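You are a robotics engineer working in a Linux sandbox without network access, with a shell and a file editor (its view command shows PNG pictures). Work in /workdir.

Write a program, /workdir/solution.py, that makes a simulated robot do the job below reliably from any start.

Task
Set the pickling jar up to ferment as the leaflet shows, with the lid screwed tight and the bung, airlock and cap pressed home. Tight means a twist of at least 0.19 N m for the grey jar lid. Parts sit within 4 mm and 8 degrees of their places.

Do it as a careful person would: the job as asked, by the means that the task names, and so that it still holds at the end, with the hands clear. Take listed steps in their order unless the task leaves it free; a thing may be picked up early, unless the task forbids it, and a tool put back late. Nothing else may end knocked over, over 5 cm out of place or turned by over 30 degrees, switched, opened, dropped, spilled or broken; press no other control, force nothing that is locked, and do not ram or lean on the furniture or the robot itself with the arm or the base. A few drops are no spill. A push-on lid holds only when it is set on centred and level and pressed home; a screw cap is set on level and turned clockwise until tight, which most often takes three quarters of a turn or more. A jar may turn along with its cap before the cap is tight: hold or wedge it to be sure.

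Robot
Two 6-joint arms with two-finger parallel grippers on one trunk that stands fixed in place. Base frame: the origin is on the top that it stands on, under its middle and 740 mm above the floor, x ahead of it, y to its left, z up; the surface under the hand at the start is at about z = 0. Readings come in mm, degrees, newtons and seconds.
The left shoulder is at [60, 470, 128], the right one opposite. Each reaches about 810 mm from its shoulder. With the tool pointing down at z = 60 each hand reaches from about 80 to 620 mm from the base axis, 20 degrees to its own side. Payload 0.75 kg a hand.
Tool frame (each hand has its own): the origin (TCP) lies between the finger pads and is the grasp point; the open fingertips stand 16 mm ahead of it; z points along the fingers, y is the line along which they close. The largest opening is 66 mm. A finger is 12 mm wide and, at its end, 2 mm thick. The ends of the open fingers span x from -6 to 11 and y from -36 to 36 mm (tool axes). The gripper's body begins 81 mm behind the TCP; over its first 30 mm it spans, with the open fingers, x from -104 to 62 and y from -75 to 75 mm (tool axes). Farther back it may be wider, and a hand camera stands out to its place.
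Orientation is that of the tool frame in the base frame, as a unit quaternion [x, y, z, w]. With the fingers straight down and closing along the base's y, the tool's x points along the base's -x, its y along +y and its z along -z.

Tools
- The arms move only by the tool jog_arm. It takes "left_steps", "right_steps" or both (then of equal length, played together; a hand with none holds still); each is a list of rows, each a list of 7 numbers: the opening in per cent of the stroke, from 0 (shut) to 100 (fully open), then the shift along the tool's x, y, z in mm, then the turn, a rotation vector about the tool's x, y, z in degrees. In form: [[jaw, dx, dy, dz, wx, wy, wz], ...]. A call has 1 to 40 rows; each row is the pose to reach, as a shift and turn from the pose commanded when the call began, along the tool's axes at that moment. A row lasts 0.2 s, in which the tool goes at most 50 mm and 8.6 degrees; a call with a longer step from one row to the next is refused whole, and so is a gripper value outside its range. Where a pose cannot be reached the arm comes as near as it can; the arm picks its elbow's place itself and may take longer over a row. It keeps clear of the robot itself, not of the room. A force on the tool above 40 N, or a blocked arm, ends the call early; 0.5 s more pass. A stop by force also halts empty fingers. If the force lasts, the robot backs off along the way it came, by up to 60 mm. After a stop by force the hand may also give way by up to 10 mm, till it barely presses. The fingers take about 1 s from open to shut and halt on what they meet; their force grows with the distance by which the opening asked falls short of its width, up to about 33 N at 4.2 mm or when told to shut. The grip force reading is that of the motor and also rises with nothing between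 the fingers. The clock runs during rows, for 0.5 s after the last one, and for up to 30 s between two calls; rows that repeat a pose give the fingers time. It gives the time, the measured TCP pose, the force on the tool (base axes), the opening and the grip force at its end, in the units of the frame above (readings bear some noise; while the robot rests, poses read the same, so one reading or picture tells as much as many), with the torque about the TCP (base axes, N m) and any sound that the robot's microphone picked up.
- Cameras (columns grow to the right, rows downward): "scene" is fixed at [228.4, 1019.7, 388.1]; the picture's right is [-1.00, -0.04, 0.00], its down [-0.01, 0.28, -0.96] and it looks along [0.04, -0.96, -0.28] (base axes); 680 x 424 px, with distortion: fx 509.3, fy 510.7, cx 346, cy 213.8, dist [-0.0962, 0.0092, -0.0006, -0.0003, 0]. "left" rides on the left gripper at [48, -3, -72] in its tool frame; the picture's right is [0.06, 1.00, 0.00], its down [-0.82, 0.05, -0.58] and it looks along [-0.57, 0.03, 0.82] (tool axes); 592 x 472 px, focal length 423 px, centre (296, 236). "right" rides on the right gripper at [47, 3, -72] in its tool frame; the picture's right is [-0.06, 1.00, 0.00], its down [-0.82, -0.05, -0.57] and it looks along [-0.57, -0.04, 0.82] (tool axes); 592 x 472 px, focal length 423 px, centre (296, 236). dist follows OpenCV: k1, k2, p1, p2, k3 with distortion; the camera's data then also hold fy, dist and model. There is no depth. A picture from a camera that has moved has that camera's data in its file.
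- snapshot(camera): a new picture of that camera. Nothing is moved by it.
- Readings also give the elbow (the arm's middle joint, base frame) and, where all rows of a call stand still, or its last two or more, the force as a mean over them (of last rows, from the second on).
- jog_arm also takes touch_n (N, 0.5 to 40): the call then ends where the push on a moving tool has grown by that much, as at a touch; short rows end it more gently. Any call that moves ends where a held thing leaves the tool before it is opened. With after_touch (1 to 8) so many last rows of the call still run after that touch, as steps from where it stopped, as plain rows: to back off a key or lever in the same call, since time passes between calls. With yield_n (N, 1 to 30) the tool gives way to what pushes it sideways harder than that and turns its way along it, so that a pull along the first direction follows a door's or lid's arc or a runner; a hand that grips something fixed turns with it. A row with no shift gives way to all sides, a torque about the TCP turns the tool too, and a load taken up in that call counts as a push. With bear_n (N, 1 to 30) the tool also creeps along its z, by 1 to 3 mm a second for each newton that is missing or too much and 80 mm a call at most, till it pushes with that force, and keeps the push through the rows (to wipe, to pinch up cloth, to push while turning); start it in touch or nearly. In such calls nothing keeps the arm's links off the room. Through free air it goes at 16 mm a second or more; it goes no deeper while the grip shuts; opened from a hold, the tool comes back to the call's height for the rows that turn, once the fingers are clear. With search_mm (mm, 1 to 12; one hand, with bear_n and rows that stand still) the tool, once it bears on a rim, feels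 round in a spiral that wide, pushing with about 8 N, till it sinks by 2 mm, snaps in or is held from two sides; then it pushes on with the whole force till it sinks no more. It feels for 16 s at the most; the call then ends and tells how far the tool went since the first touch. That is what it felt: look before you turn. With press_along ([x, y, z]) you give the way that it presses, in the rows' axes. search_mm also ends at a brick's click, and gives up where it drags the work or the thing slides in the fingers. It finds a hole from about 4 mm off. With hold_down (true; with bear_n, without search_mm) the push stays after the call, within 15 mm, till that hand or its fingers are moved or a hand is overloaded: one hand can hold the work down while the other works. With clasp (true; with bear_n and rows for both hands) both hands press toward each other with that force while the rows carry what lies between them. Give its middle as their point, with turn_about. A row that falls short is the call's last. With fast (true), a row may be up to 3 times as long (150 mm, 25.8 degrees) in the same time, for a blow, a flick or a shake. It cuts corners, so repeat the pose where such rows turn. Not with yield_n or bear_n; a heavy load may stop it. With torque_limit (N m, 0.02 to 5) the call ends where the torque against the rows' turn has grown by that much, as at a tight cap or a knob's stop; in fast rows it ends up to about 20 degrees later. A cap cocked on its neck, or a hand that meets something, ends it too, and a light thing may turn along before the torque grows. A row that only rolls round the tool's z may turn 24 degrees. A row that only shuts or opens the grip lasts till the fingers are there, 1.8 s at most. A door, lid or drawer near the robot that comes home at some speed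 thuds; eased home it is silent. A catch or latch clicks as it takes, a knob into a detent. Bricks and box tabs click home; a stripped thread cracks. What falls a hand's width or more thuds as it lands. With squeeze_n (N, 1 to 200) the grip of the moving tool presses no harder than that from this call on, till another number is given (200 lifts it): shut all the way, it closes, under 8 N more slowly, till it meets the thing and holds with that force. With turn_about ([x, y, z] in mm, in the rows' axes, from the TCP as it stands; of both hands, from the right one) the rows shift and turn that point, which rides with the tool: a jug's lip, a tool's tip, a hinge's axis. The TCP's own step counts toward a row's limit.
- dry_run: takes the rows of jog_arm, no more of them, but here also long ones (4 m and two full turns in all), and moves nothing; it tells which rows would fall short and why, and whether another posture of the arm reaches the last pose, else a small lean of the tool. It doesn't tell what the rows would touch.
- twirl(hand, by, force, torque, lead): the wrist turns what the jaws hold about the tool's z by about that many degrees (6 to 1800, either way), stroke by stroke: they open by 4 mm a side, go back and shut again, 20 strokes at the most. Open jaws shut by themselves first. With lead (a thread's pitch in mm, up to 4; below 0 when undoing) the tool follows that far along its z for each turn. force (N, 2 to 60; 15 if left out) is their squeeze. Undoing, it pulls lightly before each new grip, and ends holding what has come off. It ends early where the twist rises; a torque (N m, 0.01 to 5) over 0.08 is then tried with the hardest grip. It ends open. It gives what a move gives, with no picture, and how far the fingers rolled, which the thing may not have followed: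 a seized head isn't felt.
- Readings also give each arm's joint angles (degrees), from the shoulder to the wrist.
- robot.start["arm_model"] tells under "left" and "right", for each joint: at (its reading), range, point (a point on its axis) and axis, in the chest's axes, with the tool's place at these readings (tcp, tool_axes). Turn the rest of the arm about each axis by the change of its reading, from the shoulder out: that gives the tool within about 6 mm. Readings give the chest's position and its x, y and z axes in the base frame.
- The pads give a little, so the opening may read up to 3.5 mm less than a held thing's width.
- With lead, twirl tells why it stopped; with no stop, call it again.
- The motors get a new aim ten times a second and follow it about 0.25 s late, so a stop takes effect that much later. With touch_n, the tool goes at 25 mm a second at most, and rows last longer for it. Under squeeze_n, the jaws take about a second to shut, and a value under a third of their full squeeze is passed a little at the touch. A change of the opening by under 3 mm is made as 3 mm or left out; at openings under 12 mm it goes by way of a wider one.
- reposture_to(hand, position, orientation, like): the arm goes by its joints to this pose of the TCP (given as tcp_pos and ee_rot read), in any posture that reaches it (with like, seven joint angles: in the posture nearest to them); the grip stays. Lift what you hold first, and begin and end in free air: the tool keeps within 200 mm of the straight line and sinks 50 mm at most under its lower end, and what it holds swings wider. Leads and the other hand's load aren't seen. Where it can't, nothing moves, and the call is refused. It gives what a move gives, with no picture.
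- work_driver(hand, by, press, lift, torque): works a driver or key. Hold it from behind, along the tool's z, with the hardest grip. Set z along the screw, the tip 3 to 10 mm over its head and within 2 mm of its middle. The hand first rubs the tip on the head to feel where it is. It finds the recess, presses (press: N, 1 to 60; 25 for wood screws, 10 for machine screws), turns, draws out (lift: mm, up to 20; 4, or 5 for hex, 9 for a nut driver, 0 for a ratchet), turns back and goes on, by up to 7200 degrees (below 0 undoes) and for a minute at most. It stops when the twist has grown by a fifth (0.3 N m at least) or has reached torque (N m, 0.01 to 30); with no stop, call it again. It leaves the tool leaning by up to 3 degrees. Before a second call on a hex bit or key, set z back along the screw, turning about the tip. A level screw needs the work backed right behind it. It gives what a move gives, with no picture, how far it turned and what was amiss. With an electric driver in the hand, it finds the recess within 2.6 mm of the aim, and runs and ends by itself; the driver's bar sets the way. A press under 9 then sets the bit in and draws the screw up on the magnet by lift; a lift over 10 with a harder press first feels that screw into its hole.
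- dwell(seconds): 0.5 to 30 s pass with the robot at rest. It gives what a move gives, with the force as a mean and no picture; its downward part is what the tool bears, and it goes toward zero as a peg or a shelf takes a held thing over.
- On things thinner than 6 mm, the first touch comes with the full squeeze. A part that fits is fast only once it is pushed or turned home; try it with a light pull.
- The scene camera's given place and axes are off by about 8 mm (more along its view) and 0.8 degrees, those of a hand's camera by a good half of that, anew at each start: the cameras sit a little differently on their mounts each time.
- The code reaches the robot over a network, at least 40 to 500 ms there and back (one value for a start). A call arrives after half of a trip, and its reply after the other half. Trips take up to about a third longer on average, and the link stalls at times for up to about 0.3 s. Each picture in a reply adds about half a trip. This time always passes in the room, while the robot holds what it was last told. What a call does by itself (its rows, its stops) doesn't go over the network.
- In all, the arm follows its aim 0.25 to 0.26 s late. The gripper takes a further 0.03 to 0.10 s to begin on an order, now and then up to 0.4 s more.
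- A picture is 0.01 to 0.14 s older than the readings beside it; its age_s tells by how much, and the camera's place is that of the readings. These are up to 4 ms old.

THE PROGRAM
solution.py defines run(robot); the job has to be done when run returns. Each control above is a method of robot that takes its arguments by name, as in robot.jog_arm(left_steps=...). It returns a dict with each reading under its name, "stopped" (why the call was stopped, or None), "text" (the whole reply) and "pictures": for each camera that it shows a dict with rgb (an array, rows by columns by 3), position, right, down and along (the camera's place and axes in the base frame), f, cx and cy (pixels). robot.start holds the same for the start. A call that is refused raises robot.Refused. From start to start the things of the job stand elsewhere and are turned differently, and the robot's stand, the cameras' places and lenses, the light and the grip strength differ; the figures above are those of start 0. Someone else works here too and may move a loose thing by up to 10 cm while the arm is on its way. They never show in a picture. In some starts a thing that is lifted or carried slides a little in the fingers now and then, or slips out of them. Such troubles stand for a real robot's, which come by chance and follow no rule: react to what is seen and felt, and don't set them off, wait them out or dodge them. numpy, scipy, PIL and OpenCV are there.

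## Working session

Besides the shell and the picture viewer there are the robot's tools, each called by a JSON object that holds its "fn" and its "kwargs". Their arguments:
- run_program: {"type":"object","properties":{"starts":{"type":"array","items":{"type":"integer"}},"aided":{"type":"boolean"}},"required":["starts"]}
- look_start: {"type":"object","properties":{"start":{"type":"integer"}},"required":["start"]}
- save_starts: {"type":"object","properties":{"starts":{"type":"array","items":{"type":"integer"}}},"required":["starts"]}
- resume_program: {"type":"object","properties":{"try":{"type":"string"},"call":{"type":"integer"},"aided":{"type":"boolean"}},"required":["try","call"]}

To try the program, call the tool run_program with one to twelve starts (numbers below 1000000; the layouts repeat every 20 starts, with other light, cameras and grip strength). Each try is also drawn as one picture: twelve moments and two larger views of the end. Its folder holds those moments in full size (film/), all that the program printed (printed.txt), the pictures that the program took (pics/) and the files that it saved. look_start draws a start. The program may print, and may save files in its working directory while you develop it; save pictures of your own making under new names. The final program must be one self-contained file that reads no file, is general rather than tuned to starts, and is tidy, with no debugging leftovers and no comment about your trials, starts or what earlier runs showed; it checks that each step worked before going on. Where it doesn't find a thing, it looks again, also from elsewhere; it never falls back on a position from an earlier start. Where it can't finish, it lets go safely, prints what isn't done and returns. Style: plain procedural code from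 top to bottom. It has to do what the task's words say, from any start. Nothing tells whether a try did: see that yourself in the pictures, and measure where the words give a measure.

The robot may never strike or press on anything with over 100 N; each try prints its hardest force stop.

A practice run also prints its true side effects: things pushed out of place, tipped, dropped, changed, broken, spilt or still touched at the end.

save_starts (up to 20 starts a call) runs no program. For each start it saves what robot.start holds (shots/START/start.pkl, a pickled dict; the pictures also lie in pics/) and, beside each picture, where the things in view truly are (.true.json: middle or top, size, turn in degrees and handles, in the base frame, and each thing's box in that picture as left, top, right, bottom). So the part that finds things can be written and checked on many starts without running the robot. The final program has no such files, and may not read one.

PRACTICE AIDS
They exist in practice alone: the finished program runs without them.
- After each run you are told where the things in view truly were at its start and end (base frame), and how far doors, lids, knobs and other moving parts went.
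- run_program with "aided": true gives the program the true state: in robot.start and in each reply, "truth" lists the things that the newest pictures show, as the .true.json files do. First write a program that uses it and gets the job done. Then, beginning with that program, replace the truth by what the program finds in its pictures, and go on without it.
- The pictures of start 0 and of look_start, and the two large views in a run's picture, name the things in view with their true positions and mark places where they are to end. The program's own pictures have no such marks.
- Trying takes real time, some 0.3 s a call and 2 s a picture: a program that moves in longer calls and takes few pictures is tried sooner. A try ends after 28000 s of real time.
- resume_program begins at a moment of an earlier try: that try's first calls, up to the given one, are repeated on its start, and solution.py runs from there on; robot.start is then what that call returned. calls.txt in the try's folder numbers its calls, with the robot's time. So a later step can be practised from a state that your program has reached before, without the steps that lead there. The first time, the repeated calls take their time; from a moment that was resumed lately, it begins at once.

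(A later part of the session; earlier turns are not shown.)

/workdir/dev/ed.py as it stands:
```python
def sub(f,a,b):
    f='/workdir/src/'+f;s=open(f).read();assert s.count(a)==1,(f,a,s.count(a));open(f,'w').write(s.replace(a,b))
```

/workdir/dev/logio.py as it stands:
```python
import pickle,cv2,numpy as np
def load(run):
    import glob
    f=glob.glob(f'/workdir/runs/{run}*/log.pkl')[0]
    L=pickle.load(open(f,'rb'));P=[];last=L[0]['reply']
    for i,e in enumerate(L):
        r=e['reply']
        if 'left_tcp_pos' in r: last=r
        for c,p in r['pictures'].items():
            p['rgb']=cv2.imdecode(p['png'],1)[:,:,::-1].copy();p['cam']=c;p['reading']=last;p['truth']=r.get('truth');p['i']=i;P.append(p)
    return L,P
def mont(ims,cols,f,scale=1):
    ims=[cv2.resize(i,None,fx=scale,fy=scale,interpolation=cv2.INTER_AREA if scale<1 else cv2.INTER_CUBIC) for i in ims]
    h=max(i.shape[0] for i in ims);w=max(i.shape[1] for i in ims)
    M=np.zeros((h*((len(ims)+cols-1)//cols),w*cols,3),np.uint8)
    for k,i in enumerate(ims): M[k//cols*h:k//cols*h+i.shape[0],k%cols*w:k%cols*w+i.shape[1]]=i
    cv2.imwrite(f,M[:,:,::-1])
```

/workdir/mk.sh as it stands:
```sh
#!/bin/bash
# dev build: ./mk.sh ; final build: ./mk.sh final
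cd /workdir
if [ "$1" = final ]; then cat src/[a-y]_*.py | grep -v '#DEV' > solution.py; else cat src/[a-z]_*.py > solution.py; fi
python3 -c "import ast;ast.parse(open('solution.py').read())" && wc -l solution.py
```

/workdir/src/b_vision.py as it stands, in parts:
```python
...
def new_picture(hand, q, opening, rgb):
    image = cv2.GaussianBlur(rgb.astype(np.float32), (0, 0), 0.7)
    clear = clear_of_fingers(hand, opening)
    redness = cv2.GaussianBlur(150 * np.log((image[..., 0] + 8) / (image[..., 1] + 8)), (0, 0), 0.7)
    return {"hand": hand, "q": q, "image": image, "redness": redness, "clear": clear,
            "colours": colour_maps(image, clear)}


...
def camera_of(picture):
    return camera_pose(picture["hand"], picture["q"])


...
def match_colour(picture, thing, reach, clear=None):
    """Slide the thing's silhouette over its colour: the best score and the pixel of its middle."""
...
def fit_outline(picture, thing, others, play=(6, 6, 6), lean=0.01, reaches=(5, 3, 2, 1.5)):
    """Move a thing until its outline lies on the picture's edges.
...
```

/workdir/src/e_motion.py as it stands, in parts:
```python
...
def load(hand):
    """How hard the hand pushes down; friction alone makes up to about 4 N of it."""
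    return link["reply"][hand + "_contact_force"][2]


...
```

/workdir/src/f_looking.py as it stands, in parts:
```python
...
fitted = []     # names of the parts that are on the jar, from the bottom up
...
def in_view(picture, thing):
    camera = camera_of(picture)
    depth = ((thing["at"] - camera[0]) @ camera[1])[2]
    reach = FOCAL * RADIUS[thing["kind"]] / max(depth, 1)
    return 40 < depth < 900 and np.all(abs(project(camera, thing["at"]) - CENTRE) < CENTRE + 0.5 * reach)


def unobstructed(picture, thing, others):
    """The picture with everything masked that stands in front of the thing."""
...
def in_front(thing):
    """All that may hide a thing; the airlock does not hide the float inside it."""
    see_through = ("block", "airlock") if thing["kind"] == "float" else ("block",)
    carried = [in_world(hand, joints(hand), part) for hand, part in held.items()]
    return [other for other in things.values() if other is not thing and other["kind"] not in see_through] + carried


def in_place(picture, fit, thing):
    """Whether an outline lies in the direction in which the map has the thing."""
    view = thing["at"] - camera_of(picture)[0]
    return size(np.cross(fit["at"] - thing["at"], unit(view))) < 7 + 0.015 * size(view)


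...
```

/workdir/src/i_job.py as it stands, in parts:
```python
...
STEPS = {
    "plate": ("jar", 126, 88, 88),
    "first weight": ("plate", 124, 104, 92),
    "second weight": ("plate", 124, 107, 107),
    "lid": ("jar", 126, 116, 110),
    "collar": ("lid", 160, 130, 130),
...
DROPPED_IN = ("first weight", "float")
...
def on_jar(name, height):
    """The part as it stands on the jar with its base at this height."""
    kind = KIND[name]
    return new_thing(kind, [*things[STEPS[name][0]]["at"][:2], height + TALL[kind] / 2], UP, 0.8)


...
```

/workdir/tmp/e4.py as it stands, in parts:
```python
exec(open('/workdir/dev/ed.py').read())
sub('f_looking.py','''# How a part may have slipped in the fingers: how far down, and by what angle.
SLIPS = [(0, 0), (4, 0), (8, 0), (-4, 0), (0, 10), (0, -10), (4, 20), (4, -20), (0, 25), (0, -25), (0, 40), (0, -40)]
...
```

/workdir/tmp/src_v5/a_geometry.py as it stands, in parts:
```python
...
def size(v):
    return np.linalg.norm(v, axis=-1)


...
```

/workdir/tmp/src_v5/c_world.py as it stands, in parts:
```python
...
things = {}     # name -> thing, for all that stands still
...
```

```bash
cd /workdir; cat src/i_job.py; cat src/z_dev.py
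```

```text
# ------------------------------------------------------------------- the job

# The leaflet's steps: what each part is centred on, and the height of its base where it
# enters, where the fingers leave it and where it ends.
STEPS = {
    "plate": ("jar", 126, 88, 88),
    "first weight": ("plate", 124, 104, 92),
    "second weight": ("plate", 124, 107, 107),
    "lid": ("jar", 126, 116, 110),
    "collar": ("lid", 160, 130, 130),
    "bung": ("lid", 160, 149, 148),
    "airlock": ("bung", 172, 156, 155),
    "float": ("airlock", 229, 214, 191.5),
    "cap": ("airlock", 229, 219, 217.7),
}
DROPPED_IN = ("first weight", "float")
HIDE_THE_JAR = ("plate", "lid", "airlock")

# Where the fingertips press a part home: above its base, ahead of the TCP, and how far apart.
PRESS = {"bung": ([24], 16, 19), "airlock": ([67], 16, 0), "cap": ([16.3], 16, 0)}
THREAD_PITCH = 4.0
THREAD_TURN = 360 * (STEPS["lid"][2] - STEPS["lid"][3]) / THREAD_PITCH
TIGHT = 0.42    # N m at the wrist: about twice what is asked, since friction is part of the reading

# Where to try a part's entry, in mm ahead of and beside its place as the camera looks.
NUDGES = [(0, 0), (0, 0), (-2.5, 0), (2.5, 0), (0, 2), (0, -2), (-5, 0), (5, 0)]

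thread = {}     # how far the lid has been turned


def on_jar(name, height):
    """The part as it stands on the jar with its base at this height."""
    kind = KIND[name]
    return new_thing(kind, [*things[STEPS[name][0]]["at"][:2], height + TALL[kind] / 2], UP, 0.8)


def locate_jar():
    """Find the jar afresh, and centre all that is fitted on it."""
    if not find_again("jar", things["jar"]["at"] if "jar" in things else np.array([300.0, 0.0, 0.0])):
        raise Trouble("the jar is nowhere to be seen")
    foot = base_of(things["jar"])
    for turn in (55, -55):
        centre_on_jar()
        look_from(*best_view(HANDS, foot, 330, outward(foot) + turn, 10), ["jar"])
    centre_on_jar()


def study_jar(hand, yaw, tilt):
    """Look at the jar from two sides, so that this hand knows just where it is."""
    target, distance = (things[fitted[-1]]["at"], 190) if "lid" in fitted else (things["jar"]["at"] - 35 * UP, 290)
    stack, seen = {"jar", *fitted}, set()
    for turn in (55, -55):
        seen |= set(look_from(*best_view([hand], target, distance, yaw + turn, tilt), stack)["seen"])
    if not stack & seen:
        raise Trouble("the jar is not where it was")


def put_on_jar(name, plan):
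    """Bring the held part into its place."""
    hand, frame = plan["hand"], tool_frame(plan["put"], plan["tilt"])
    _, entry, release, end = STEPS[name]
    nudge, seen, stack = np.zeros(3), set(), {"jar", *fitted}
    slack = 9 if KIND[name] == "weight" else 4.5    # a weight slides down the plate's post by itself

    def posture(height):
        return holding_posture(hand, base_of(on_jar(name, height)) + nudge, UP, frame)

    look(OTHER[hand])
    travel(hand, posture(entry + 25))
    for attempt, (ahead, beside) in enumerate(NUDGES):
        nudge = spin(2, plan["put"]) @ [ahead, beside, 0]
        check_grip(hand)
        seen |= set(look(hand)["seen"])
        if angle_between(frame @ held[hand]["axis"], UP) > 22 or attempt and held[hand]["support"] < 0.6:
            raise Trouble(f"the {name} has swung in the fingers")
        slide(hand, posture(entry + 6), 0.3)
        check_grip(hand)
        seen |= set(look(hand)["seen"])
        if not seen & stack and "jar" not in look(OTHER[hand], ["jar"])["seen"]:
            raise Trouble("the jar is not in sight")
        trim(hand, posture(entry + 5), base_of(held[hand]), (0.6, 2.5, 0.8))
        state(hand, 'after trim')  #DEV
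        seat = [release] if name in DROPPED_IN else [release + 2, release - 0.5, release - 2.5]
        lower(hand, posture, [entry - 4, *seat])
        check_grip(hand)
        state(hand, 'down')  #DEV
        if base_of(in_world(hand, joints(hand), held[hand]))[2] < release + slack:
            break
        slide(hand, posture(entry + 14), 0.3)
    else:
        raise Trouble(f"the {name} does not go in")
    let_go(hand)
    things[name] = on_jar(name, end if name in DROPPED_IN else release)
    fitted.append(name)


def seated(name, hand=None):
    """Whether the topmost part sits where it should: as this hand sees it now, or else from elsewhere."""
    part = things[name]
    for turn in ([None] if hand else []) + [60, -60, 0]:
        if turn is None:
            picture = look(hand)
        else:
            picture = look_from(*best_view(HANDS, part["at"], 180, outward(part["at"]) + turn, -20), fitted)
        fit = picture["seen"].get(name)
        if fit and size((fit["at"] - things[STEPS[name][0]]["at"])[:2]) < 4.5 and abs(fit["at"][2] - part["level"][0]) < 5:
            colour = SHAPES[part["kind"]][0]
            share = match_colour(picture, fit, 2, unobstructed(picture, fit, in_front(part)))[0]
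            note('   seated', name, share, fit['support'], fit['at'] - part['at'])  #DEV
            if colour in ("pale", "grey", "clear") or share > 0.2:
                return True
    return False


def check_seated(name, hand):
    if not seated(name, hand):
        raise Trouble(f"the {name} is not seen in its place")


def press_home(name):
    """Press on a part with the fingertips until it snaps in."""
    (height,), depth, width = PRESS[name]
    hand, yaw, tilt = plan_touch(name, PRESS[name])
    tip = np.array([4.5 * np.clip(tilt / 10, -1, 1), 0, depth])
    note('press', hand, yaw, tilt)  #DEV

    def posture(above):
        frame = tool_frame(yaw, tilt)
        return joints_for(hand, base_of(things[name]) + (height + above) * UP - frame @ tip, frame)

    make_room(hand)
    travel(hand, posture(40))
    check_seated(name, hand)
    if heard("snap"):
        return
    travel(hand, posture(40))
    set_jaw(hand, width, squeeze_n=200)
    slide(hand, posture(6), 0.4)
    trim(hand, posture(5), tip, (0.7, 2.5, 1.0))
    lower(hand, posture, (0, -2, -4))
    for force in range(14, 70, 12 if setbacks else 7):
        sunk = tool_pose(hand, joints(hand))[0][2] - tool_pose(hand, posture(0))[0][2]
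        stopped = bear(hand, np.array([posture(sunk)] * 3), tip, force)
        note('    bear', sunk, link['reply'][hand + '_contact_force'], tool_pose(hand, joints(hand))[0] - tool_pose(hand, posture(0))[0], stopped, sounds[-1])  #DEV
        if stopped or heard("snap") or sunk < -14:
            break
    relax(hand)
    lift(hand, 55)
    set_jaw(hand, FULL_OPENING)
    if not heard("snap"):
        raise Trouble(f"the {name} has not snapped in")
    things[name] = on_jar(name, STEPS[name][3])
    check_seated(name, hand)


def turn_lid(hand, tilt, yaw, last):
    """Turn the gripped lid clockwise from one yaw toward another; tells the yaw reached and whether it is tight.

    The hand pushes down harder as the twist grows, which keeps the jar from turning along.
    """
    _, depth, width = GRIP["lid"]
    centre, twist, strained = np.array([0, 0, depth]), 0.0, 0.0
    place, frame = tool_pose(hand, joints(hand))
    pivot, leaning = place + frame @ centre, abs(tilt) > 10
    while yaw > last and abs(opening(hand) - width) < 5:
        step = min(4 if twist > 0.16 else 8 if leaning else 16, yaw - last)
        place, frame = tool_pose(hand, joints(hand))
        pivot[2] = (place + frame @ centre)[2]
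        turns = np.linspace(0, step, 3)
        frames = tool_frame(yaw - turns, tilt)
        places = pivot - frames @ centre - np.outer(turns / 360 * THREAD_PITCH, UP)
        force = (7 if leaning else 10) + 30 * max(twist, 0) + max(thread["turned"] - THREAD_TURN - 50, 0) / 8
        if bear(hand, joints_for(hand, places, frames), centre, min(force, 26)):
            break
        twist = link["reply"][hand + "_ft_torque"][2]
        yaw, strained = yaw - step, strained + step if twist > 0.7 * TIGHT else 0
        thread["turned"] += step
        note('    turn', thread['turned'], 'twist', twist, 'at', place + frame @ centre - things['lid']['at'], link['reply'][hand + '_contact_force'], sounds[-1])  #DEV
        if twist > 1.5 * TIGHT or thread["turned"] > 0.75 * THREAD_TURN and (twist > TIGHT or strained > 40):
            return yaw, True
    return yaw, False


def screw_down():
    """Screw the lid down, stroke by stroke, until it is tight."""
    (height,), depth, _ = GRIP["lid"]
    hand, tilt, first, last = plan_strokes()
    note('screw', hand, tilt, first, last)  #DEV

    def posture(yaw, above=0):
        return joints_for(hand, *grip_pose(things["lid"], height + above, depth, yaw, tilt))

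    def hover():
        return raised(hand, posture(first), nominal_pose(hand, posture(first, 45))[0][2])

    make_room(hand)
    travel(hand, hover())
    check_seated("lid", hand)
    travel(hand, hover())
    for _ in range(int(2 * THREAD_TURN / (first - last)) + 2):
        slide(hand, posture(first), 0.4)
        if "lid" not in look(hand, ["lid"])["seen"]:
            raise Trouble("the lid is not between the fingers")
        trim(hand, posture(first), np.array([0, 0, depth]), (0.7, 1.5, 0.7))
        set_jaw(hand, 0, squeeze_n=200)
        yaw, tight = turn_lid(hand, tilt, first, last)
        relax(hand)
        set_jaw(hand, FULL_OPENING)
        sunk = min(thread["turned"], THREAD_TURN) / 360 * THREAD_PITCH
        things["lid"] = new_thing("lid", np.r_[things["lid"]["at"][:2], on_jar("lid", STEPS["lid"][2] - sunk)["at"][2]], UP, 0.8)
        if tight:
            lift(hand, 70)
            thread["tight"] = True
            return check_seated("lid", hand)
        follow({hand: posture(np.linspace(yaw, first, 30), 5)})
    raise Trouble("the lid does not get tight")


def move_part(name):
    """Take a part to the jar, or to a spot from where it can be taken there."""
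    _, entry, release, _ = STEPS[name]
    if lying(things[name]) or setbacks and len(RESTING[KIND[name]]) > 1:
        study_pose(name)
    plan = plan_move(name, on_jar(name, release), entry - release + 25)
    note('plan', name, *(v if k != 'spot' or v is None else (v['at'], v['axis']) for k, v in plan.items()))  #DEV
    hand, spot = plan["hand"], plan["spot"]
    if spot:
        pick_up(name, plan)
        return set_down(hand, spot, grip_pose(spot, 0, 0, plan["put"], plan["tilt"])[1])
    if name in HIDE_THE_JAR or abs(plan["tilt"]) > 35:
        study_jar(hand, plan["put"], plan["tilt"])
    pick_up(name, plan)
    sounds.clear()
    if name == "lid":
        thread.update(turned=0, tight=False)
    put_on_jar(name, plan)
    if name != "lid" and name not in PRESS:
        check_seated(name, hand)


def free_hands():
    """Put aside what the hands still hold, and lift them clear."""
    for hand in HANDS:
        if hand in held and not holds(hand):
            del held[hand]
        if hand not in held and jaw[hand] < FULL_OPENING:
            set_jaw(hand, opening(hand) + 12)
        if clearance(hand, joints(hand), opening(hand), held.get(hand)) < 25:
            lift(hand, 60)
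        take_aim(hand)
        if hand in held:
            put_aside(hand)


def found_on_jar(name):
    """Whether a part that has gone out of sight sits in its place after all."""
    if name not in fitted:
        things[name] = on_jar(name, STEPS[name][3 if name in DROPPED_IN else 2])
        fitted.append(name)
    if not seated(name):
        del things[fitted.pop()]
    return name in fitted


def track_down(name, near):
    """Find out where the jar and a part are; the part first where it was lost, then everywhere."""
    over_jar = name in fitted or near[2] > 100 and size((near - things["jar"]["at"])[:2]) < 130
    if name not in fitted:
        things.pop(name, None)
    locate_jar()
    return over_jar and found_on_jar(name) or find_again(name, near) or found_on_jar(name)


def fit_part(name):
    """Do one step of the leaflet, taking stock and starting afresh whenever something goes wrong."""
    setbacks.clear()
    near, misses = None if name in things else base_of(things["jar"]), 0
    for _ in range(12):
        try:
            if near is not None:
                free_hands()
                if not track_down(name, near):
                    misses += 1
                    if misses == 2:
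                        break
                    raise Trouble(f"the {name} is nowhere to be seen")
                near = None
            if name not in fitted:
                move_part(name)
            if name == "lid" and name in fitted and not thread["tight"]:
                screw_down()
            if name in PRESS and name in fitted:
                press_home(name)
            if name in fitted:
                return
        except Trouble as trouble:
            print(f"{name}: {trouble}")
            note('TROUBLE', trouble)  #DEV
            hand = max(HANDS, key=lambda h: size(joints(h) - rest_posture(h)))
            setbacks.append((hand, joints(hand)))
            if near is None:
                near = things[name]["at"] if name in things else tool_pose(hand, joints(hand))[0]
    raise Trouble(f"the {name} could not be fitted")


def start_up(robot):
    link.update(robot=robot, reply=robot.start)
    for store in (things, sightings, leaflet, held, fitted, sounds, setbacks):
        store.clear()
    thread.update(turned=0, tight=False)
    for hand in HANDS:
        errors[hand], mount[hand] = np.zeros(len(ERROR_SPREAD)), CAMERA_PLACE[hand]
        aim[hand], jaw[hand], drag[hand] = joints(hand), FULL_OPENING, np.zeros((2, 6))


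def run(robot):
    start_up(robot)
    todo = list(STEPS)
    try:
        survey()
        if "jar" not in things:
            locate_jar()
        while todo:
            fit_part(todo[0])
            report(todo[0])  #DEV
            todo.pop(0)
    except Trouble as trouble:
        print(f"Stopped, as {trouble}.")
    try:
        free_hands()
        for hand in HANDS:
            make_room(hand)
    except Trouble as trouble:
        print(f"The hands are not back at rest, as {trouble}.")
    print("Not done: " + ", ".join(todo) if todo else "The fermenter is set up.")




# ---- development only
import pickle, copy, time, traceback
np.set_printoptions(precision=1, suppress=True, linewidth=200)
DEV = {'log': [], 'lines': [], 'truth': {}, 'looks': [], 'n': 0, 't0': time.time()}


class Tap:
    def __init__(s, robot):
        s.robot, s.start, s.Refused = robot, robot.start, robot.Refused
        s.add('start', {}, robot.start)

    def add(s, n, k, r):
        e = {a: b for a, b in r.items() if a not in ('pictures', 'text')}
        e['png'] = {c: cv2.imencode('.png', p['rgb'][:, :, ::-1])[1] for c, p in r.get('pictures', {}).items()}
        DEV['log'].append(dict(call=n, args=k, reply=e))
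        if r.get('heard') or r.get('stopped'):
            note('   >>', n, r.get('heard'), str(r.get('stopped'))[:110])
        for t in r.get('truth') or []:
            key = t['name'].split()[-1]
            DEV['truth'].setdefault(key, []).append((len(DEV['log']), t))

    def __getattr__(s, n):
        def f(**k):
            DEV['n'] += 1
            r = getattr(s.robot, n)(**k)
            s.add(n, k, r)
            return r
        return f


def note(*a):
    DEV['lines'].append(f"[{DEV['n']} {link['reply']['clock']:.0f}] " + ' '.join(str(np.round(x, 2)) if isinstance(x, float) else str(x) for x in a))


def state(hand, what):
    r = link['reply']
    part = in_world(hand, joints(hand), held[hand])
    entry = base_of(on_jar(part['name'], STEPS[part['name']][2]))
    note('  ', what, 'base', base_of(part) - entry, 'tilt', np.degrees(part['axis'][:2]), 'F', r.get(hand + '_mean force', r[hand + '_contact_force']), 'Mz', r[hand + '_ft_torque'][2], 'open', opening(hand))


def latest(kind):
    rows = DEV['truth'].get(kind)
    if not rows:
        return []
    return [t for n, t in rows if n == rows[-1][0]]


def report(name):
    jar = latest('jar')
    if not jar:
        note('placed', name, things[name]['at'])
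    else:
        c = np.array(jar[0]['centre']) * [1, 1, 0]
        ts = [t for t in latest(things[name]['kind']) if size((np.array(t['centre']) - c)[:2]) < 60]
        note('placed', name, 'mine', things[name]['at'] - things['jar']['at'] * [1, 1, 0], 'true', [((np.array(t['centre']) - c).tolist(), t.get('tilt'), t.get('yaw')) for t in ts], 'jar', jar[0]['centre'], jar[0]['yaw'])


plain_look, plain_run, plain_grip = take_look, run, measure_grip


def measure_grip(picture):
    picture['part'] = plain_grip(picture)


def take_look(hand):
    before = copy.deepcopy((dict(things), dict(held), dict(errors), dict(mount), list(fitted)))
    p = plain_look(hand)
    DEV['looks'].append(dict(n=DEV['n'], i=len(DEV['log']) - 1, hand=hand, q=p['q'], opening=opening(hand), before=before, fits=p.get('fits', {}), part=p.get('part'), other=joints(OTHER[hand])))
    text = ' '.join(f"{n[:6]}:{f['support']:.2f}/{f['shown']:.1f}{np.round(f['at'] - before[0][n]['at'], 1)}" for n, f in p.get('fits', {}).items() if f['shown'] > 0 and (n in fitted[-2:] or n == 'jar' or size(f['at'] - camera_of(p)[0]) < 190) and n in before[0])
    if hand in held:
        text += f" part {p['part']['support']:.2f} {held[hand]['at']} {np.degrees(held[hand]['axis'][:2])}"
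        ts = [t for t in latest(held[hand]['kind']) if t['centre'][2] > 60]
        if ts and latest('jar'):
            w = in_world(hand, p['q'], held[hand])
            text += f" mine {w['at'] - things['jar']['at'] * [1, 1, 0]} true {np.array(max(ts, key=lambda t: t['centre'][2])['centre']) - np.array(latest('jar')[0]['centre']) * [1, 1, 0]} tilt {ts[0].get('tilt')}"
    note('   look', hand[0], text)
    return p


def run(robot):
    try:
        plain_run(Tap(robot))
    except Exception:
        DEV['lines'].append(traceback.format_exc()[-900:])
        print(DEV['lines'][-1][-300:])
    finally:
        open('notes.txt', 'w').write('\n'.join(DEV['lines']) + '\n')
        pickle.dump(dict(log=DEV['log'], looks=DEV['looks'], sightings=sightings, errors=errors, mount=mount, things=things, leaflet=leaflet, lag=drag), open('dev.pkl', 'wb'))
        print(f"{time.time() - DEV['t0']:.0f}s real, cpu {time.process_time():.0f}")
```

```bash
cd /workdir; ./mk.sh; cat dev/lib.py | head -80; cat dev/sum.py; ls runs | tail -15
```

```text
2003 solution.py
import sys,glob,json,pickle,time,os
sys.path.insert(0,'/workdir/dev')
from logio import load,mont
for f in sorted(glob.glob('/workdir/src/[a-y]_*.py')): exec(compile(open(f).read(),f,'exec'),globals())
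np.set_printoptions(precision=2,suppress=True,linewidth=200)
def readq(r,h):
    q=np.array(r[h+'_joint angles'])[[0,1,3,4,5,6]]*[-SIDE[h],1,1,-SIDE[h],1,-SIDE[h]]
    return nominal_joints(h,np.array(r[h+'_tcp_pos']),nominal_pose(h,q)[1])
def reset():
    for h in HANDS: errors[h]=np.zeros(len(ERROR_SPREAD));mount[h]=CAMERA_PLACE[h].copy()
    things.clear();sightings.clear();leaflet.clear()
def truth_of(start):
    out={}
    for f in glob.glob(f'/workdir/shots/{start%20}/pics/*.true.json'):
        d=json.load(open(f));d=d if isinstance(d,list) else d.get('things',d)
        for t in d: out[t['name'].split()[-1],tuple(np.round(t['centre'][:2]))]=t
    return list(out.values())
def draw(pic,ths,sc=1,others=()):
    im=cv2.resize(pic['image'].astype(np.uint8),None,fx=sc,fy=sc,interpolation=cv2.INTER_CUBIC);cam=camera_of(pic)
    for c in cv2.findContours(pic['clear'].astype(np.uint8),cv2.RETR_LIST,cv2.CHAIN_APPROX_SIMPLE)[0]: cv2.polylines(im,[(c*sc).astype(np.int32)],True,(90,90,200))
    for t in ths:
        if t['kind']=='block' or ((t['at']-cam[0])@cam[1])[2]<20: continue
        o,_=outline(t,cam[0]);X=t['at']+o;X=X[~hidden(X,cam[0],[t,*others])]
        for u in project(cam,X): cv2.circle(im,tuple(int(z) for z in np.round((u+.5)*sc-.5)),0 if sc<1.5 else 1,(0,255,255),-1)
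    return im
def note(*a): pass
def fake_reply(Q):
    r={}
    for h,q in Q.items():
        m=-SIDE[h];r[h+'_joint angles']=np.insert(q*[m,1,1,m,1,m],2,0);r[h+'_tcp_pos']=nominal_pose(h,q)[0];r[h+'_opening']=66
    return r
def restore(run,n):
    D=pickle.load(open(f'/workdir/runs/{run}/dev.pkl','rb'))
    k=min(D['looks'],key=lambda k:abs(k['n']-n))
    for a,b in zip((things,held,errors,mount),k['before']): a.clear();a.update(b)
    fitted[:]=k['before'][4];leaflet.update(D['leaflet'])
    link['reply']=[e['reply'] for e in D['log'][:n+1] if 'clock' in e['reply']][-1]
    for h in HANDS: jaw[h]=66
    return D,k
import sys,glob,re,pickle,numpy as np
for run in sorted(glob.glob(f'/workdir/runs/{sys.argv[1]}_start*')):
    try: L=open(run+'/notes.txt').read().split('\n')
    except OSError: continue
    out=[];name=None;tries={}
    for l in L:
        m=re.search(r'gripped (.*?) \d',l)
        if m: name=m.group(1)
        if 'down base' in l: tries[name]=tries.get(name,0)+1
        if 'TROUBLE' in l: out.append(l[:70])
        if 'out of reach' in l: out.append('SHORT')
    w=[re.findall(r"\(\[(.*?)\]",l.split('true')[1]) for l in L if 'placed second' in l and 'true' in l]
    tw=[re.search(r'turn (\S+) twist (\S+)',l).groups() for l in L if ' turn ' in l and 'twist' in l]
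    seat={}
    for l in L:
        m=re.search(r'seated (.*?) (-?\d\S*) ',l)
        if m: seat[m.group(1)]=float(m.group(2))
    print(run.split('_')[-1],{k:v for k,v in tries.items() if v>1},w,'lid',tw[-1:],{k:v for k,v in seat.items() if k in('collar','bung','float')},out)
021_start224
021_start86
022_start201
023_start201
023_start209
023_start218
023_start222
023_start223
023_start225
023_start226
023_start227
023_start228
023_start230
023_start232
023_start235
```

```bash
cd /workdir; cat > dev/t_seated.py <<'E'
exec(open('/workdir/dev/lib.py').read())
order=list(STEPS)
res={}
for run in sorted(glob.glob('/workdir/runs/02[13]_start*')):
    try: D=pickle.load(open(run+'/dev.pkl','rb'))
    except Exception: continue
    for k in D['looks']:
        F=k['before'][4]
        if len(F)<4 or k['before'][1]: continue
        for a,b in zip((things,held,errors,mount),copy.deepcopy(k['before']) if False else k['before']): a.clear();a.update(b)
        fitted[:]=F
        hand=k['hand'];e=D['log'][k['i']]
        rgb=cv2.imdecode(e['reply']['png'][hand],1)[:,:,::-1]
        p=new_picture(hand,k['q'],k['opening'],rgb)
        cands=[(F[-1],True)]+([(order[len(F)],False)] if len(F)<9 else [])
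        for name,present in cands:
            if name in('lid',): continue
            old=things.get(name)
            th=things[name] if present else on_jar(name,STEPS[name][3 if name in DROPPED_IN else 2])
            things[name]=th
            if in_view(p,th) and size(th['at']-camera_of(p)[0])<260:
                fit=fit_outline(p,th,in_front(th),play=(2,2,4))
                if fit['support']<0.6:
                    w=fit_outline(p,th,in_front(th),play=(4,4,4),reaches=(14,9,5,3,2,1.5)); fit=w if w['support']>0.7 else fit
                ok=fit['shown']>0.25 and fit['support']>0.55 and in_place(p,fit,th) and size((fit['at']-things[STEPS[name][0]]['at'])[:2])<4.5 and abs(fit['at'][2]-th['level'][0])<5
                share=match_colour(p,fit,2,unobstructed(p,fit,in_front(th)))[0]
                res.setdefault((name,present),[]).append((ok,round(float(fit['support']),2),round(float(share),2)))
            if old is not None: things[name]=old
for key,v in sorted(res.items()):
    print(key,len(v),'ok',sum(a for a,_,_ in v),'shares',sorted(c for a,b,c in v if a)[:12] if key[1] else [(b,c) for a,b,c in v if a], 'max share',max(c for a,b,c in v))
E
timeout 570 python3 dev/t_seated.py
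```

```text
('airlock', False) 97 ok 0 shares [] max share 0.33
('airlock', True) 35 ok 34 shares [-0.27, -0.25, 0.29, 0.29, 0.37, 0.37, 0.42, 0.44, 0.47, 0.48, 0.5, 0.52] max share 0.9
('bung', False) 87 ok 61 shares [(0.89, 0.42), (0.97, 0.46), (0.96, 0.31), (0.88, 0.54), (0.89, 0.43), (0.96, 0.14), (0.79, 0.33), (0.94, 0.34), (0.86, 0.06), (0.97, 0.08), (0.82, 0.33), (0.94, 0.28), (0.94, 0.45), (0.89, 0.26), (0.89, 0.07), (0.96, 0.1), (0.94, 0.52), (0.9, 0.36), (0.97, 0.1), (0.78, 0.47), (0.92, 0.47), (0.94, 0.16), (0.86, 0.35), (0.86, 0.06), (0.96, 0.09), (0.78, 0.48), (0.92, 0.35), (0.96, 0.15), (0.92, 0.57), (0.91, 0.17), (0.96, 0.08), (0.79, 0.34), (0.91, 0.28), (0.94, 0.14), (0.86, 0.11), (0.96, 0.1), (0.92, 0.28), (0.91, 0.06), (0.96, 0.08), (0.81, 0.48), (0.92, 0.29), (0.96, 0.16), (0.89, 0.33), (0.93, 0.19), (0.97, 0.08), (0.81, 0.45), (0.94, 0.35), (0.94, 0.19), (0.89, 0.27), (0.91, 0.06), (0.96, 0.45), (0.81, 0.33), (0.92, 0.28), (0.88, 0.41), (0.75, 0.21), (0.89, 0.43), (0.83, 0.44), (0.87, 0.18), (0.7, 0.52), (0.89, 0.44), (0.81, 0.45)] max share 0.57
('bung', True) 91 ok 90 shares [0.09, 0.1, 0.11, 0.12, 0.14, 0.16, 0.2, 0.22, 0.3, 0.33, 0.38, 0.42] max share 0.92
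('cap', False) 21 ok 0 shares [] max share 0.31
('cap', True) 31 ok 28 shares [0.52, 0.52, 0.93, 0.93, 0.97, 0.97, 0.98, 0.98, 0.99, 0.99, 0.99, 0.99] max share 1.0
('collar', False) 81 ok 0 shares [] max share 0.0
('collar', True) 44 ok 35 shares [0.0, 0.0, 0.0, 0.0, 0.0, 0.24, 0.29, 0.31, 0.37, 0.37, 0.38, 0.39] max share 0.65
('float', False) 35 ok 0 shares [] max share 0.35
('float', True) 18 ok 18 shares [0.16, 0.22, 0.22, 0.25, 0.28, 0.49, 0.68, 0.69, 0.72, 0.74, 0.78, 0.8] max share 0.98
```

```bash
cd /workdir; cat > dev/t_seated2.py <<'E'
exec(open('/workdir/dev/lib.py').read())
for run in ['023_start222']:
    D=pickle.load(open('/workdir/runs/'+run+'/dev.pkl','rb'))
    for k in D['looks']:
        print(k['n'],k['hand'],k['before'][4][3:],list(k['before'][1]))
E
python3 dev/t_seated2.py | tail -50; grep -n "seated\|placed\|plan" runs/023_start222/notes.txt | cut -c1-200
```

```text
180 left ['lid'] []
211 left ['lid'] []
237 left ['lid'] []
239 left ['lid'] []
241 left ['lid'] []
243 left ['lid'] []
248 left ['lid'] []
251 right ['lid'] []
254 left ['lid'] []
256 left ['lid'] []
258 left ['lid'] []
260 left ['lid'] []
262 left ['lid'] []
264 left ['lid'] []
266 left ['lid'] []
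270 right ['lid'] ['left']
272 left ['lid'] ['left']
274 left ['lid'] ['left']
284 left ['lid', 'collar'] []
287 right ['lid', 'collar'] []
289 right ['lid', 'collar'] []
294 left ['lid', 'collar'] ['right']
296 right ['lid', 'collar'] ['right']
298 right ['lid', 'collar'] ['right']
308 left ['lid', 'collar', 'bung'] []
318 left ['lid', 'collar', 'bung'] []
320 left ['lid', 'collar', 'bung'] []
322 left ['lid', 'collar', 'bung'] []
324 left ['lid', 'collar', 'bung'] []
326 left ['lid', 'collar', 'bung'] []
328 left ['lid', 'collar', 'bung'] []
332 right ['lid', 'collar', 'bung'] ['left']
334 left ['lid', 'collar', 'bung'] ['left']
336 left ['lid', 'collar', 'bung'] ['left']
337 right ['lid', 'collar', 'bung'] ['left']
348 left ['lid', 'collar', 'bung', 'airlock'] []
361 left ['lid', 'collar', 'bung', 'airlock'] []
363 left ['lid', 'collar', 'bung', 'airlock'] []
365 left ['lid', 'collar', 'bung', 'airlock'] []
370 right ['lid', 'collar', 'bung', 'airlock'] ['left']
372 left ['lid', 'collar', 'bung', 'airlock'] ['left']
374 left ['lid', 'collar', 'bung', 'airlock'] ['left']
381 left ['lid', 'collar', 'bung', 'airlock', 'float'] []
383 left ['lid', 'collar', 'bung', 'airlock', 'float'] []
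385 left ['lid', 'collar', 'bung', 'airlock', 'float'] []
389 right ['lid', 'collar', 'bung', 'airlock', 'float'] ['left']
391 left ['lid', 'collar', 'bung', 'airlock', 'float'] ['left']
393 left ['lid', 'collar', 'bung', 'airlock', 'float'] ['left']
404 left ['lid', 'collar', 'bung', 'airlock', 'float', 'cap'] []
419 left ['lid', 'collar', 'bung', 'airlock', 'float', 'cap'] []
1:[23 41] plan plate left 20 -5.0 165.0 -180.0 0.45 None
18:[52 99]    seated plate -0.04 0.8817468 [ 0.1 -0.1  0. ]
19:[52 99] placed plate mine [ -0.5  -1.  106. ] true [([0.0, -1.0, 106.0], 0, 78.0)] jar [309.0, 3.0, 63.0] 105.0
20:[52 99] plan first weight left 10 5.0 -75.0 -120.0 0.5 None
48:[104 246] plan first weight left 10 0.0 30.0 15.0 0.55 None
61:[126 286]    seated first weight 0.0 0.9170858 [-0.1 -0.1 -0.1]
62:[126 286] placed first weight mine [-3.1 -0.8 99.5] true [([-2.0, -2.0, 100.0], 0, -81.0)] jar [309.0, 3.0, 63.0] 105.0
63:[126 286] plan second weight left 10 0.0 60.0 15.0 0.3 None
77:[150 333]    seated second weight 0.45 0.9195786 [ 0.   0.  -0.3]
78:[150 333] placed second weight mine [ -1.4  -0.5 114.5] true [([-1.0, -2.0, 100.0], 0, -81.0), ([1.0, -1.0, 115.0], 0, 21.0)] jar [309.0, 3.0, 63.0] 105.0
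79:[150 333] plan lid left 37 20.0 -45.0 -60.0 1.22 None
96:[178 391]    seated lid 0.84 0.86354935 [-0.1  0.2 -0.6]
138:[237 503]    seated lid 0.81 0.8514529 [-0.2 -0.6 -2.1]
139:[237 503] placed lid mine [ -1.4   0.8 134.8] true [([0.0, 0.0, 135.0], 0, 180.0)] jar [309.0, 3.0, 63.0] 105.0
140:[237 503] plan collar left 10.5 5.0 -75.0 -75.0 0.4 None
155:[262 562] plan collar left 10.5 5.0 0.0 -45.0 0.56 None
169:[284 602]    seated collar 0.39 0.9230769 [-0.3  0.2  1.1]
170:[284 602] placed collar mine [ -0.    1.1 138.1] true [([0.0, 0.0, 138.0], 0, 54.0)] jar [309.0, 3.0, 63.0] 105.0
171:[284 602] plan bung right 20.5 10.0 45.0 60.0 0.69 None
186:[308 655]    seated bung 0.87 0.9504132 [-0.2  0.3  0.9]
193:[318 674]    seated bung 0.87 0.96590906 [-0.2  0.5  1.4]
194:[318 674] placed bung mine [ -0.7   1.1 160.2] true [([0.0, 0.0, 161.0], 0, 85.0)] jar [309.0, 3.0, 63.0] 105.0
198:[320 679] plan airlock left 52 65.0 -15.0 -135.0 4.22 None
216:[348 739]    seated airlock 0.79 0.9864865 [ 0.2 -0.4 -1.2]
225:[361 762]    seated airlock 0.77 0.9866667 [ 0.4 -0.6 -1.8]
226:[361 762] placed airlock mine [ -1.4   1.1 191.8] true [([0.0, 0.0, 192.0], 0, 58.0)] jar [309.0, 3.0, 63.0] 105.0
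227:[361 762] plan float left 30 20.0 -45.0 -60.0 1.41 None
239:[381 798]    seated float 0.97 1.0 [ 0.2 -0.2 -0.6]
240:[381 798] placed float mine [ -1.    1.3 208.5] true [([0.0, 1.0, 209.0], 0, 94.0)] jar [309.0, 3.0, 63.0] 105.0
241:[381 798] plan cap left 10.5 15.0 -90.0 -75.0 1.16 None
255:[404 841]    seated cap 0.99 0.9594595 [ 0.2 -0.3 -0.9]
263:[419 867]    seated cap 0.99 0.96938777 [ 0.2 -0.3 -0.6]
264:[419 867] placed cap mine [ -1.2   0.1 225.8] true [([0.0, 0.0, 226.0], 0, -90.0)] jar [309.0, 3.0, 63.0] 105.0
```

```bash
cd /workdir; for r in runs/021_start* runs/023_start*; do echo -n "$r: "; grep -o "placed [a-z ]* mine" $r/notes.txt 2>/dev/null | awk '{printf "%s ", $2}'; echo; done; ls start0/pics; ls tmp | head -50
```

```text
runs/021_start201: plate 
runs/021_start209: plate first second lid collar 
runs/021_start214: plate first second lid collar bung airlock float cap 
runs/021_start217: plate first second lid collar bung airlock float cap 
runs/021_start218: plate first second lid collar 
runs/021_start219: plate first second lid collar bung airlock float cap 
runs/021_start220: plate first second lid collar bung airlock float cap 
runs/021_start222: 
runs/021_start224: plate first second lid collar bung airlock float cap 
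runs/021_start86: plate first second lid collar bung airlock float cap 
runs/023_start201: plate first second lid collar bung airlock float cap 
runs/023_start209: 
runs/023_start218: plate first second lid collar bung airlock float cap 
runs/023_start222: plate first second lid collar bung airlock float cap 
runs/023_start223: plate first second lid collar bung airlock float cap 
runs/023_start225: 
runs/023_start226: plate first second lid collar bung airlock float cap 
runs/023_start227: plate first second lid collar bung airlock float cap 
runs/023_start228: plate first second lid collar bung airlock float cap 
runs/023_start230: plate first second lid collar bung airlock float cap 
runs/023_start232: 
runs/023_start235: 
000_left.json
000_left.png
000_right.json
000_right.png
000_scene.json
000_scene.png
a.png
a.py
a.txt
b.png
b.txt
c2.py
cams005.pkl
cams006_start14.pkl
cams006_start17.pkl
cams006_start5.pkl
col.pkl
dbg.py
dbg2.py
e1.py
e2.py
e3.py
e4.py
fing.pkl
glare.pkl
glare.txt
grips.pkl
layouts.py
lib5.py
m_left0.png
m_left1.png
m_right0.png
m_right1.png
m_scene0.png
m_scene1.png
o.txt
o1
o1.txt
o2
o2.txt
p1.txt
p2.txt
s1.png
selfdata.pkl
show.png
show1.png
sl.py
src_v1
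src_v2
src_v3
src_v4
src_v5
t_plan5.py
tg2.py
tg3.py
v1.py
```

```bash
cd /workdir; sed -i "s/    try: D=pickle/    if run[-12:] in('021_start209','021_start218'): continue\n    try: D=pickle/; s/sorted(c for a,b,c in v if a)\[:12\]/sorted((c,b) for a,b,c in v if a)[:8]/; s/'max share',max(c for a,b,c in v)/'max share',max(c for a,b,c in v),'max support',max(b for a,b,c in v)/; s#02\[13\]_start#0[12][0-9]_start#" dev/t_seated.py; sed -i "s#sorted(glob.glob('/workdir/runs/0\[12\]\[0-9\]_start\*'))#sorted(glob.glob('/workdir/runs/0[12][0-9]_start*'))[-45:]#" dev/t_seated.py; ls -d runs/0[12][0-9]_start* | tail -45 | tr '\n' ' '; timeout 570 python3 dev/t_seated.py
```

```text
runs/017_start86 runs/018_start86 runs/019_start106 runs/019_start62 runs/019_start63 runs/019_start64 runs/019_start66 runs/019_start72 runs/019_start75 runs/019_start76 runs/019_start79 runs/019_start86 runs/020_start200 runs/020_start201 runs/020_start203 runs/020_start205 runs/020_start207 runs/020_start208 runs/020_start209 runs/020_start210 runs/020_start211 runs/020_start213 runs/021_start201 runs/021_start209 runs/021_start214 runs/021_start217 runs/021_start218 runs/021_start219 runs/021_start220 runs/021_start222 runs/021_start224 runs/021_start86 runs/022_start201 runs/023_start201 runs/023_start209 runs/023_start218 runs/023_start222 runs/023_start223 runs/023_start225 runs/023_start226 runs/023_start227 runs/023_start228 runs/023_start230 runs/023_start232 runs/023_start235 Traceback (most recent call last):
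  File "/workdir/dev/t_seated.py", line 8, in <module>
    for k in D['looks']:
             ~^^^^^^^^^
KeyError: 'looks'
```

```bash
cd /workdir; sed -i "s/for k in D\['looks'\]:/for k in D.get('looks',[]):/" dev/t_seated.py; timeout 575 python3 dev/t_seated.py
```

```text
('airlock', False) 114 ok 0 shares [] max share 0.27 max support 0.5
('airlock', True) 103 ok 91 shares [(-0.27, 0.84), (-0.25, 0.69), (-0.21, 0.72), (-0.13, 0.99), (-0.05, 0.83), (0.15, 1.0), (0.2, 0.98), (0.25, 0.94)] max share 0.9 max support 1.0
('bung', False) 37 ok 0 shares [] max share 0.0 max support 0.46
('bung', True) 110 ok 108 shares [(0.44, 0.92), (0.46, 0.96), (0.47, 0.83), (0.48, 0.87), (0.49, 0.89), (0.5, 0.83), (0.53, 0.9), (0.55, 0.93)] max share 0.93 max support 1.0
('cap', False) 37 ok 0 shares [] max share 0.31 max support 1.0
('cap', True) 51 ok 46 shares [(0.52, 0.96), (0.52, 0.97), (0.93, 0.97), (0.93, 0.98), (0.97, 0.94), (0.97, 0.95), (0.97, 0.96), (0.97, 0.97)] max share 1.0 max support 1.0
('collar', False) 158 ok 0 shares [] max share 0.0 max support 0.5
('collar', True) 37 ok 29 shares [(0.0, 0.78), (0.24, 0.59), (0.29, 0.66), (0.31, 0.88), (0.37, 0.59), (0.37, 0.89), (0.39, 0.73), (0.39, 0.92)] max share 0.65 max support 0.95
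('float', False) 105 ok 1 shares [(1.0, -0.01)] max share 0.35 max support 1.0
('float', True) 31 ok 30 shares [(0.16, 0.77), (0.22, 0.64), (0.22, 0.79), (0.22, 0.83), (0.23, 0.75), (0.25, 0.79), (0.28, 0.83), (0.28, 0.96)] max share 0.98 max support 1.0
```

```bash
cd /workdir; python3 - <<'E'
exec(open('/workdir/dev/ed.py').read())
sub('f_looking.py' if False else 'i_job.py','or share > 0.2:','or share > 0.12:')
E
./mk.sh; cp -r src tmp/src_v6; df -h /workdir | tail -1; du -sh runs
```

```text
2003 solution.py
/dev/vda        252G  8.3G   73G  11% /
6.1G	runs
```

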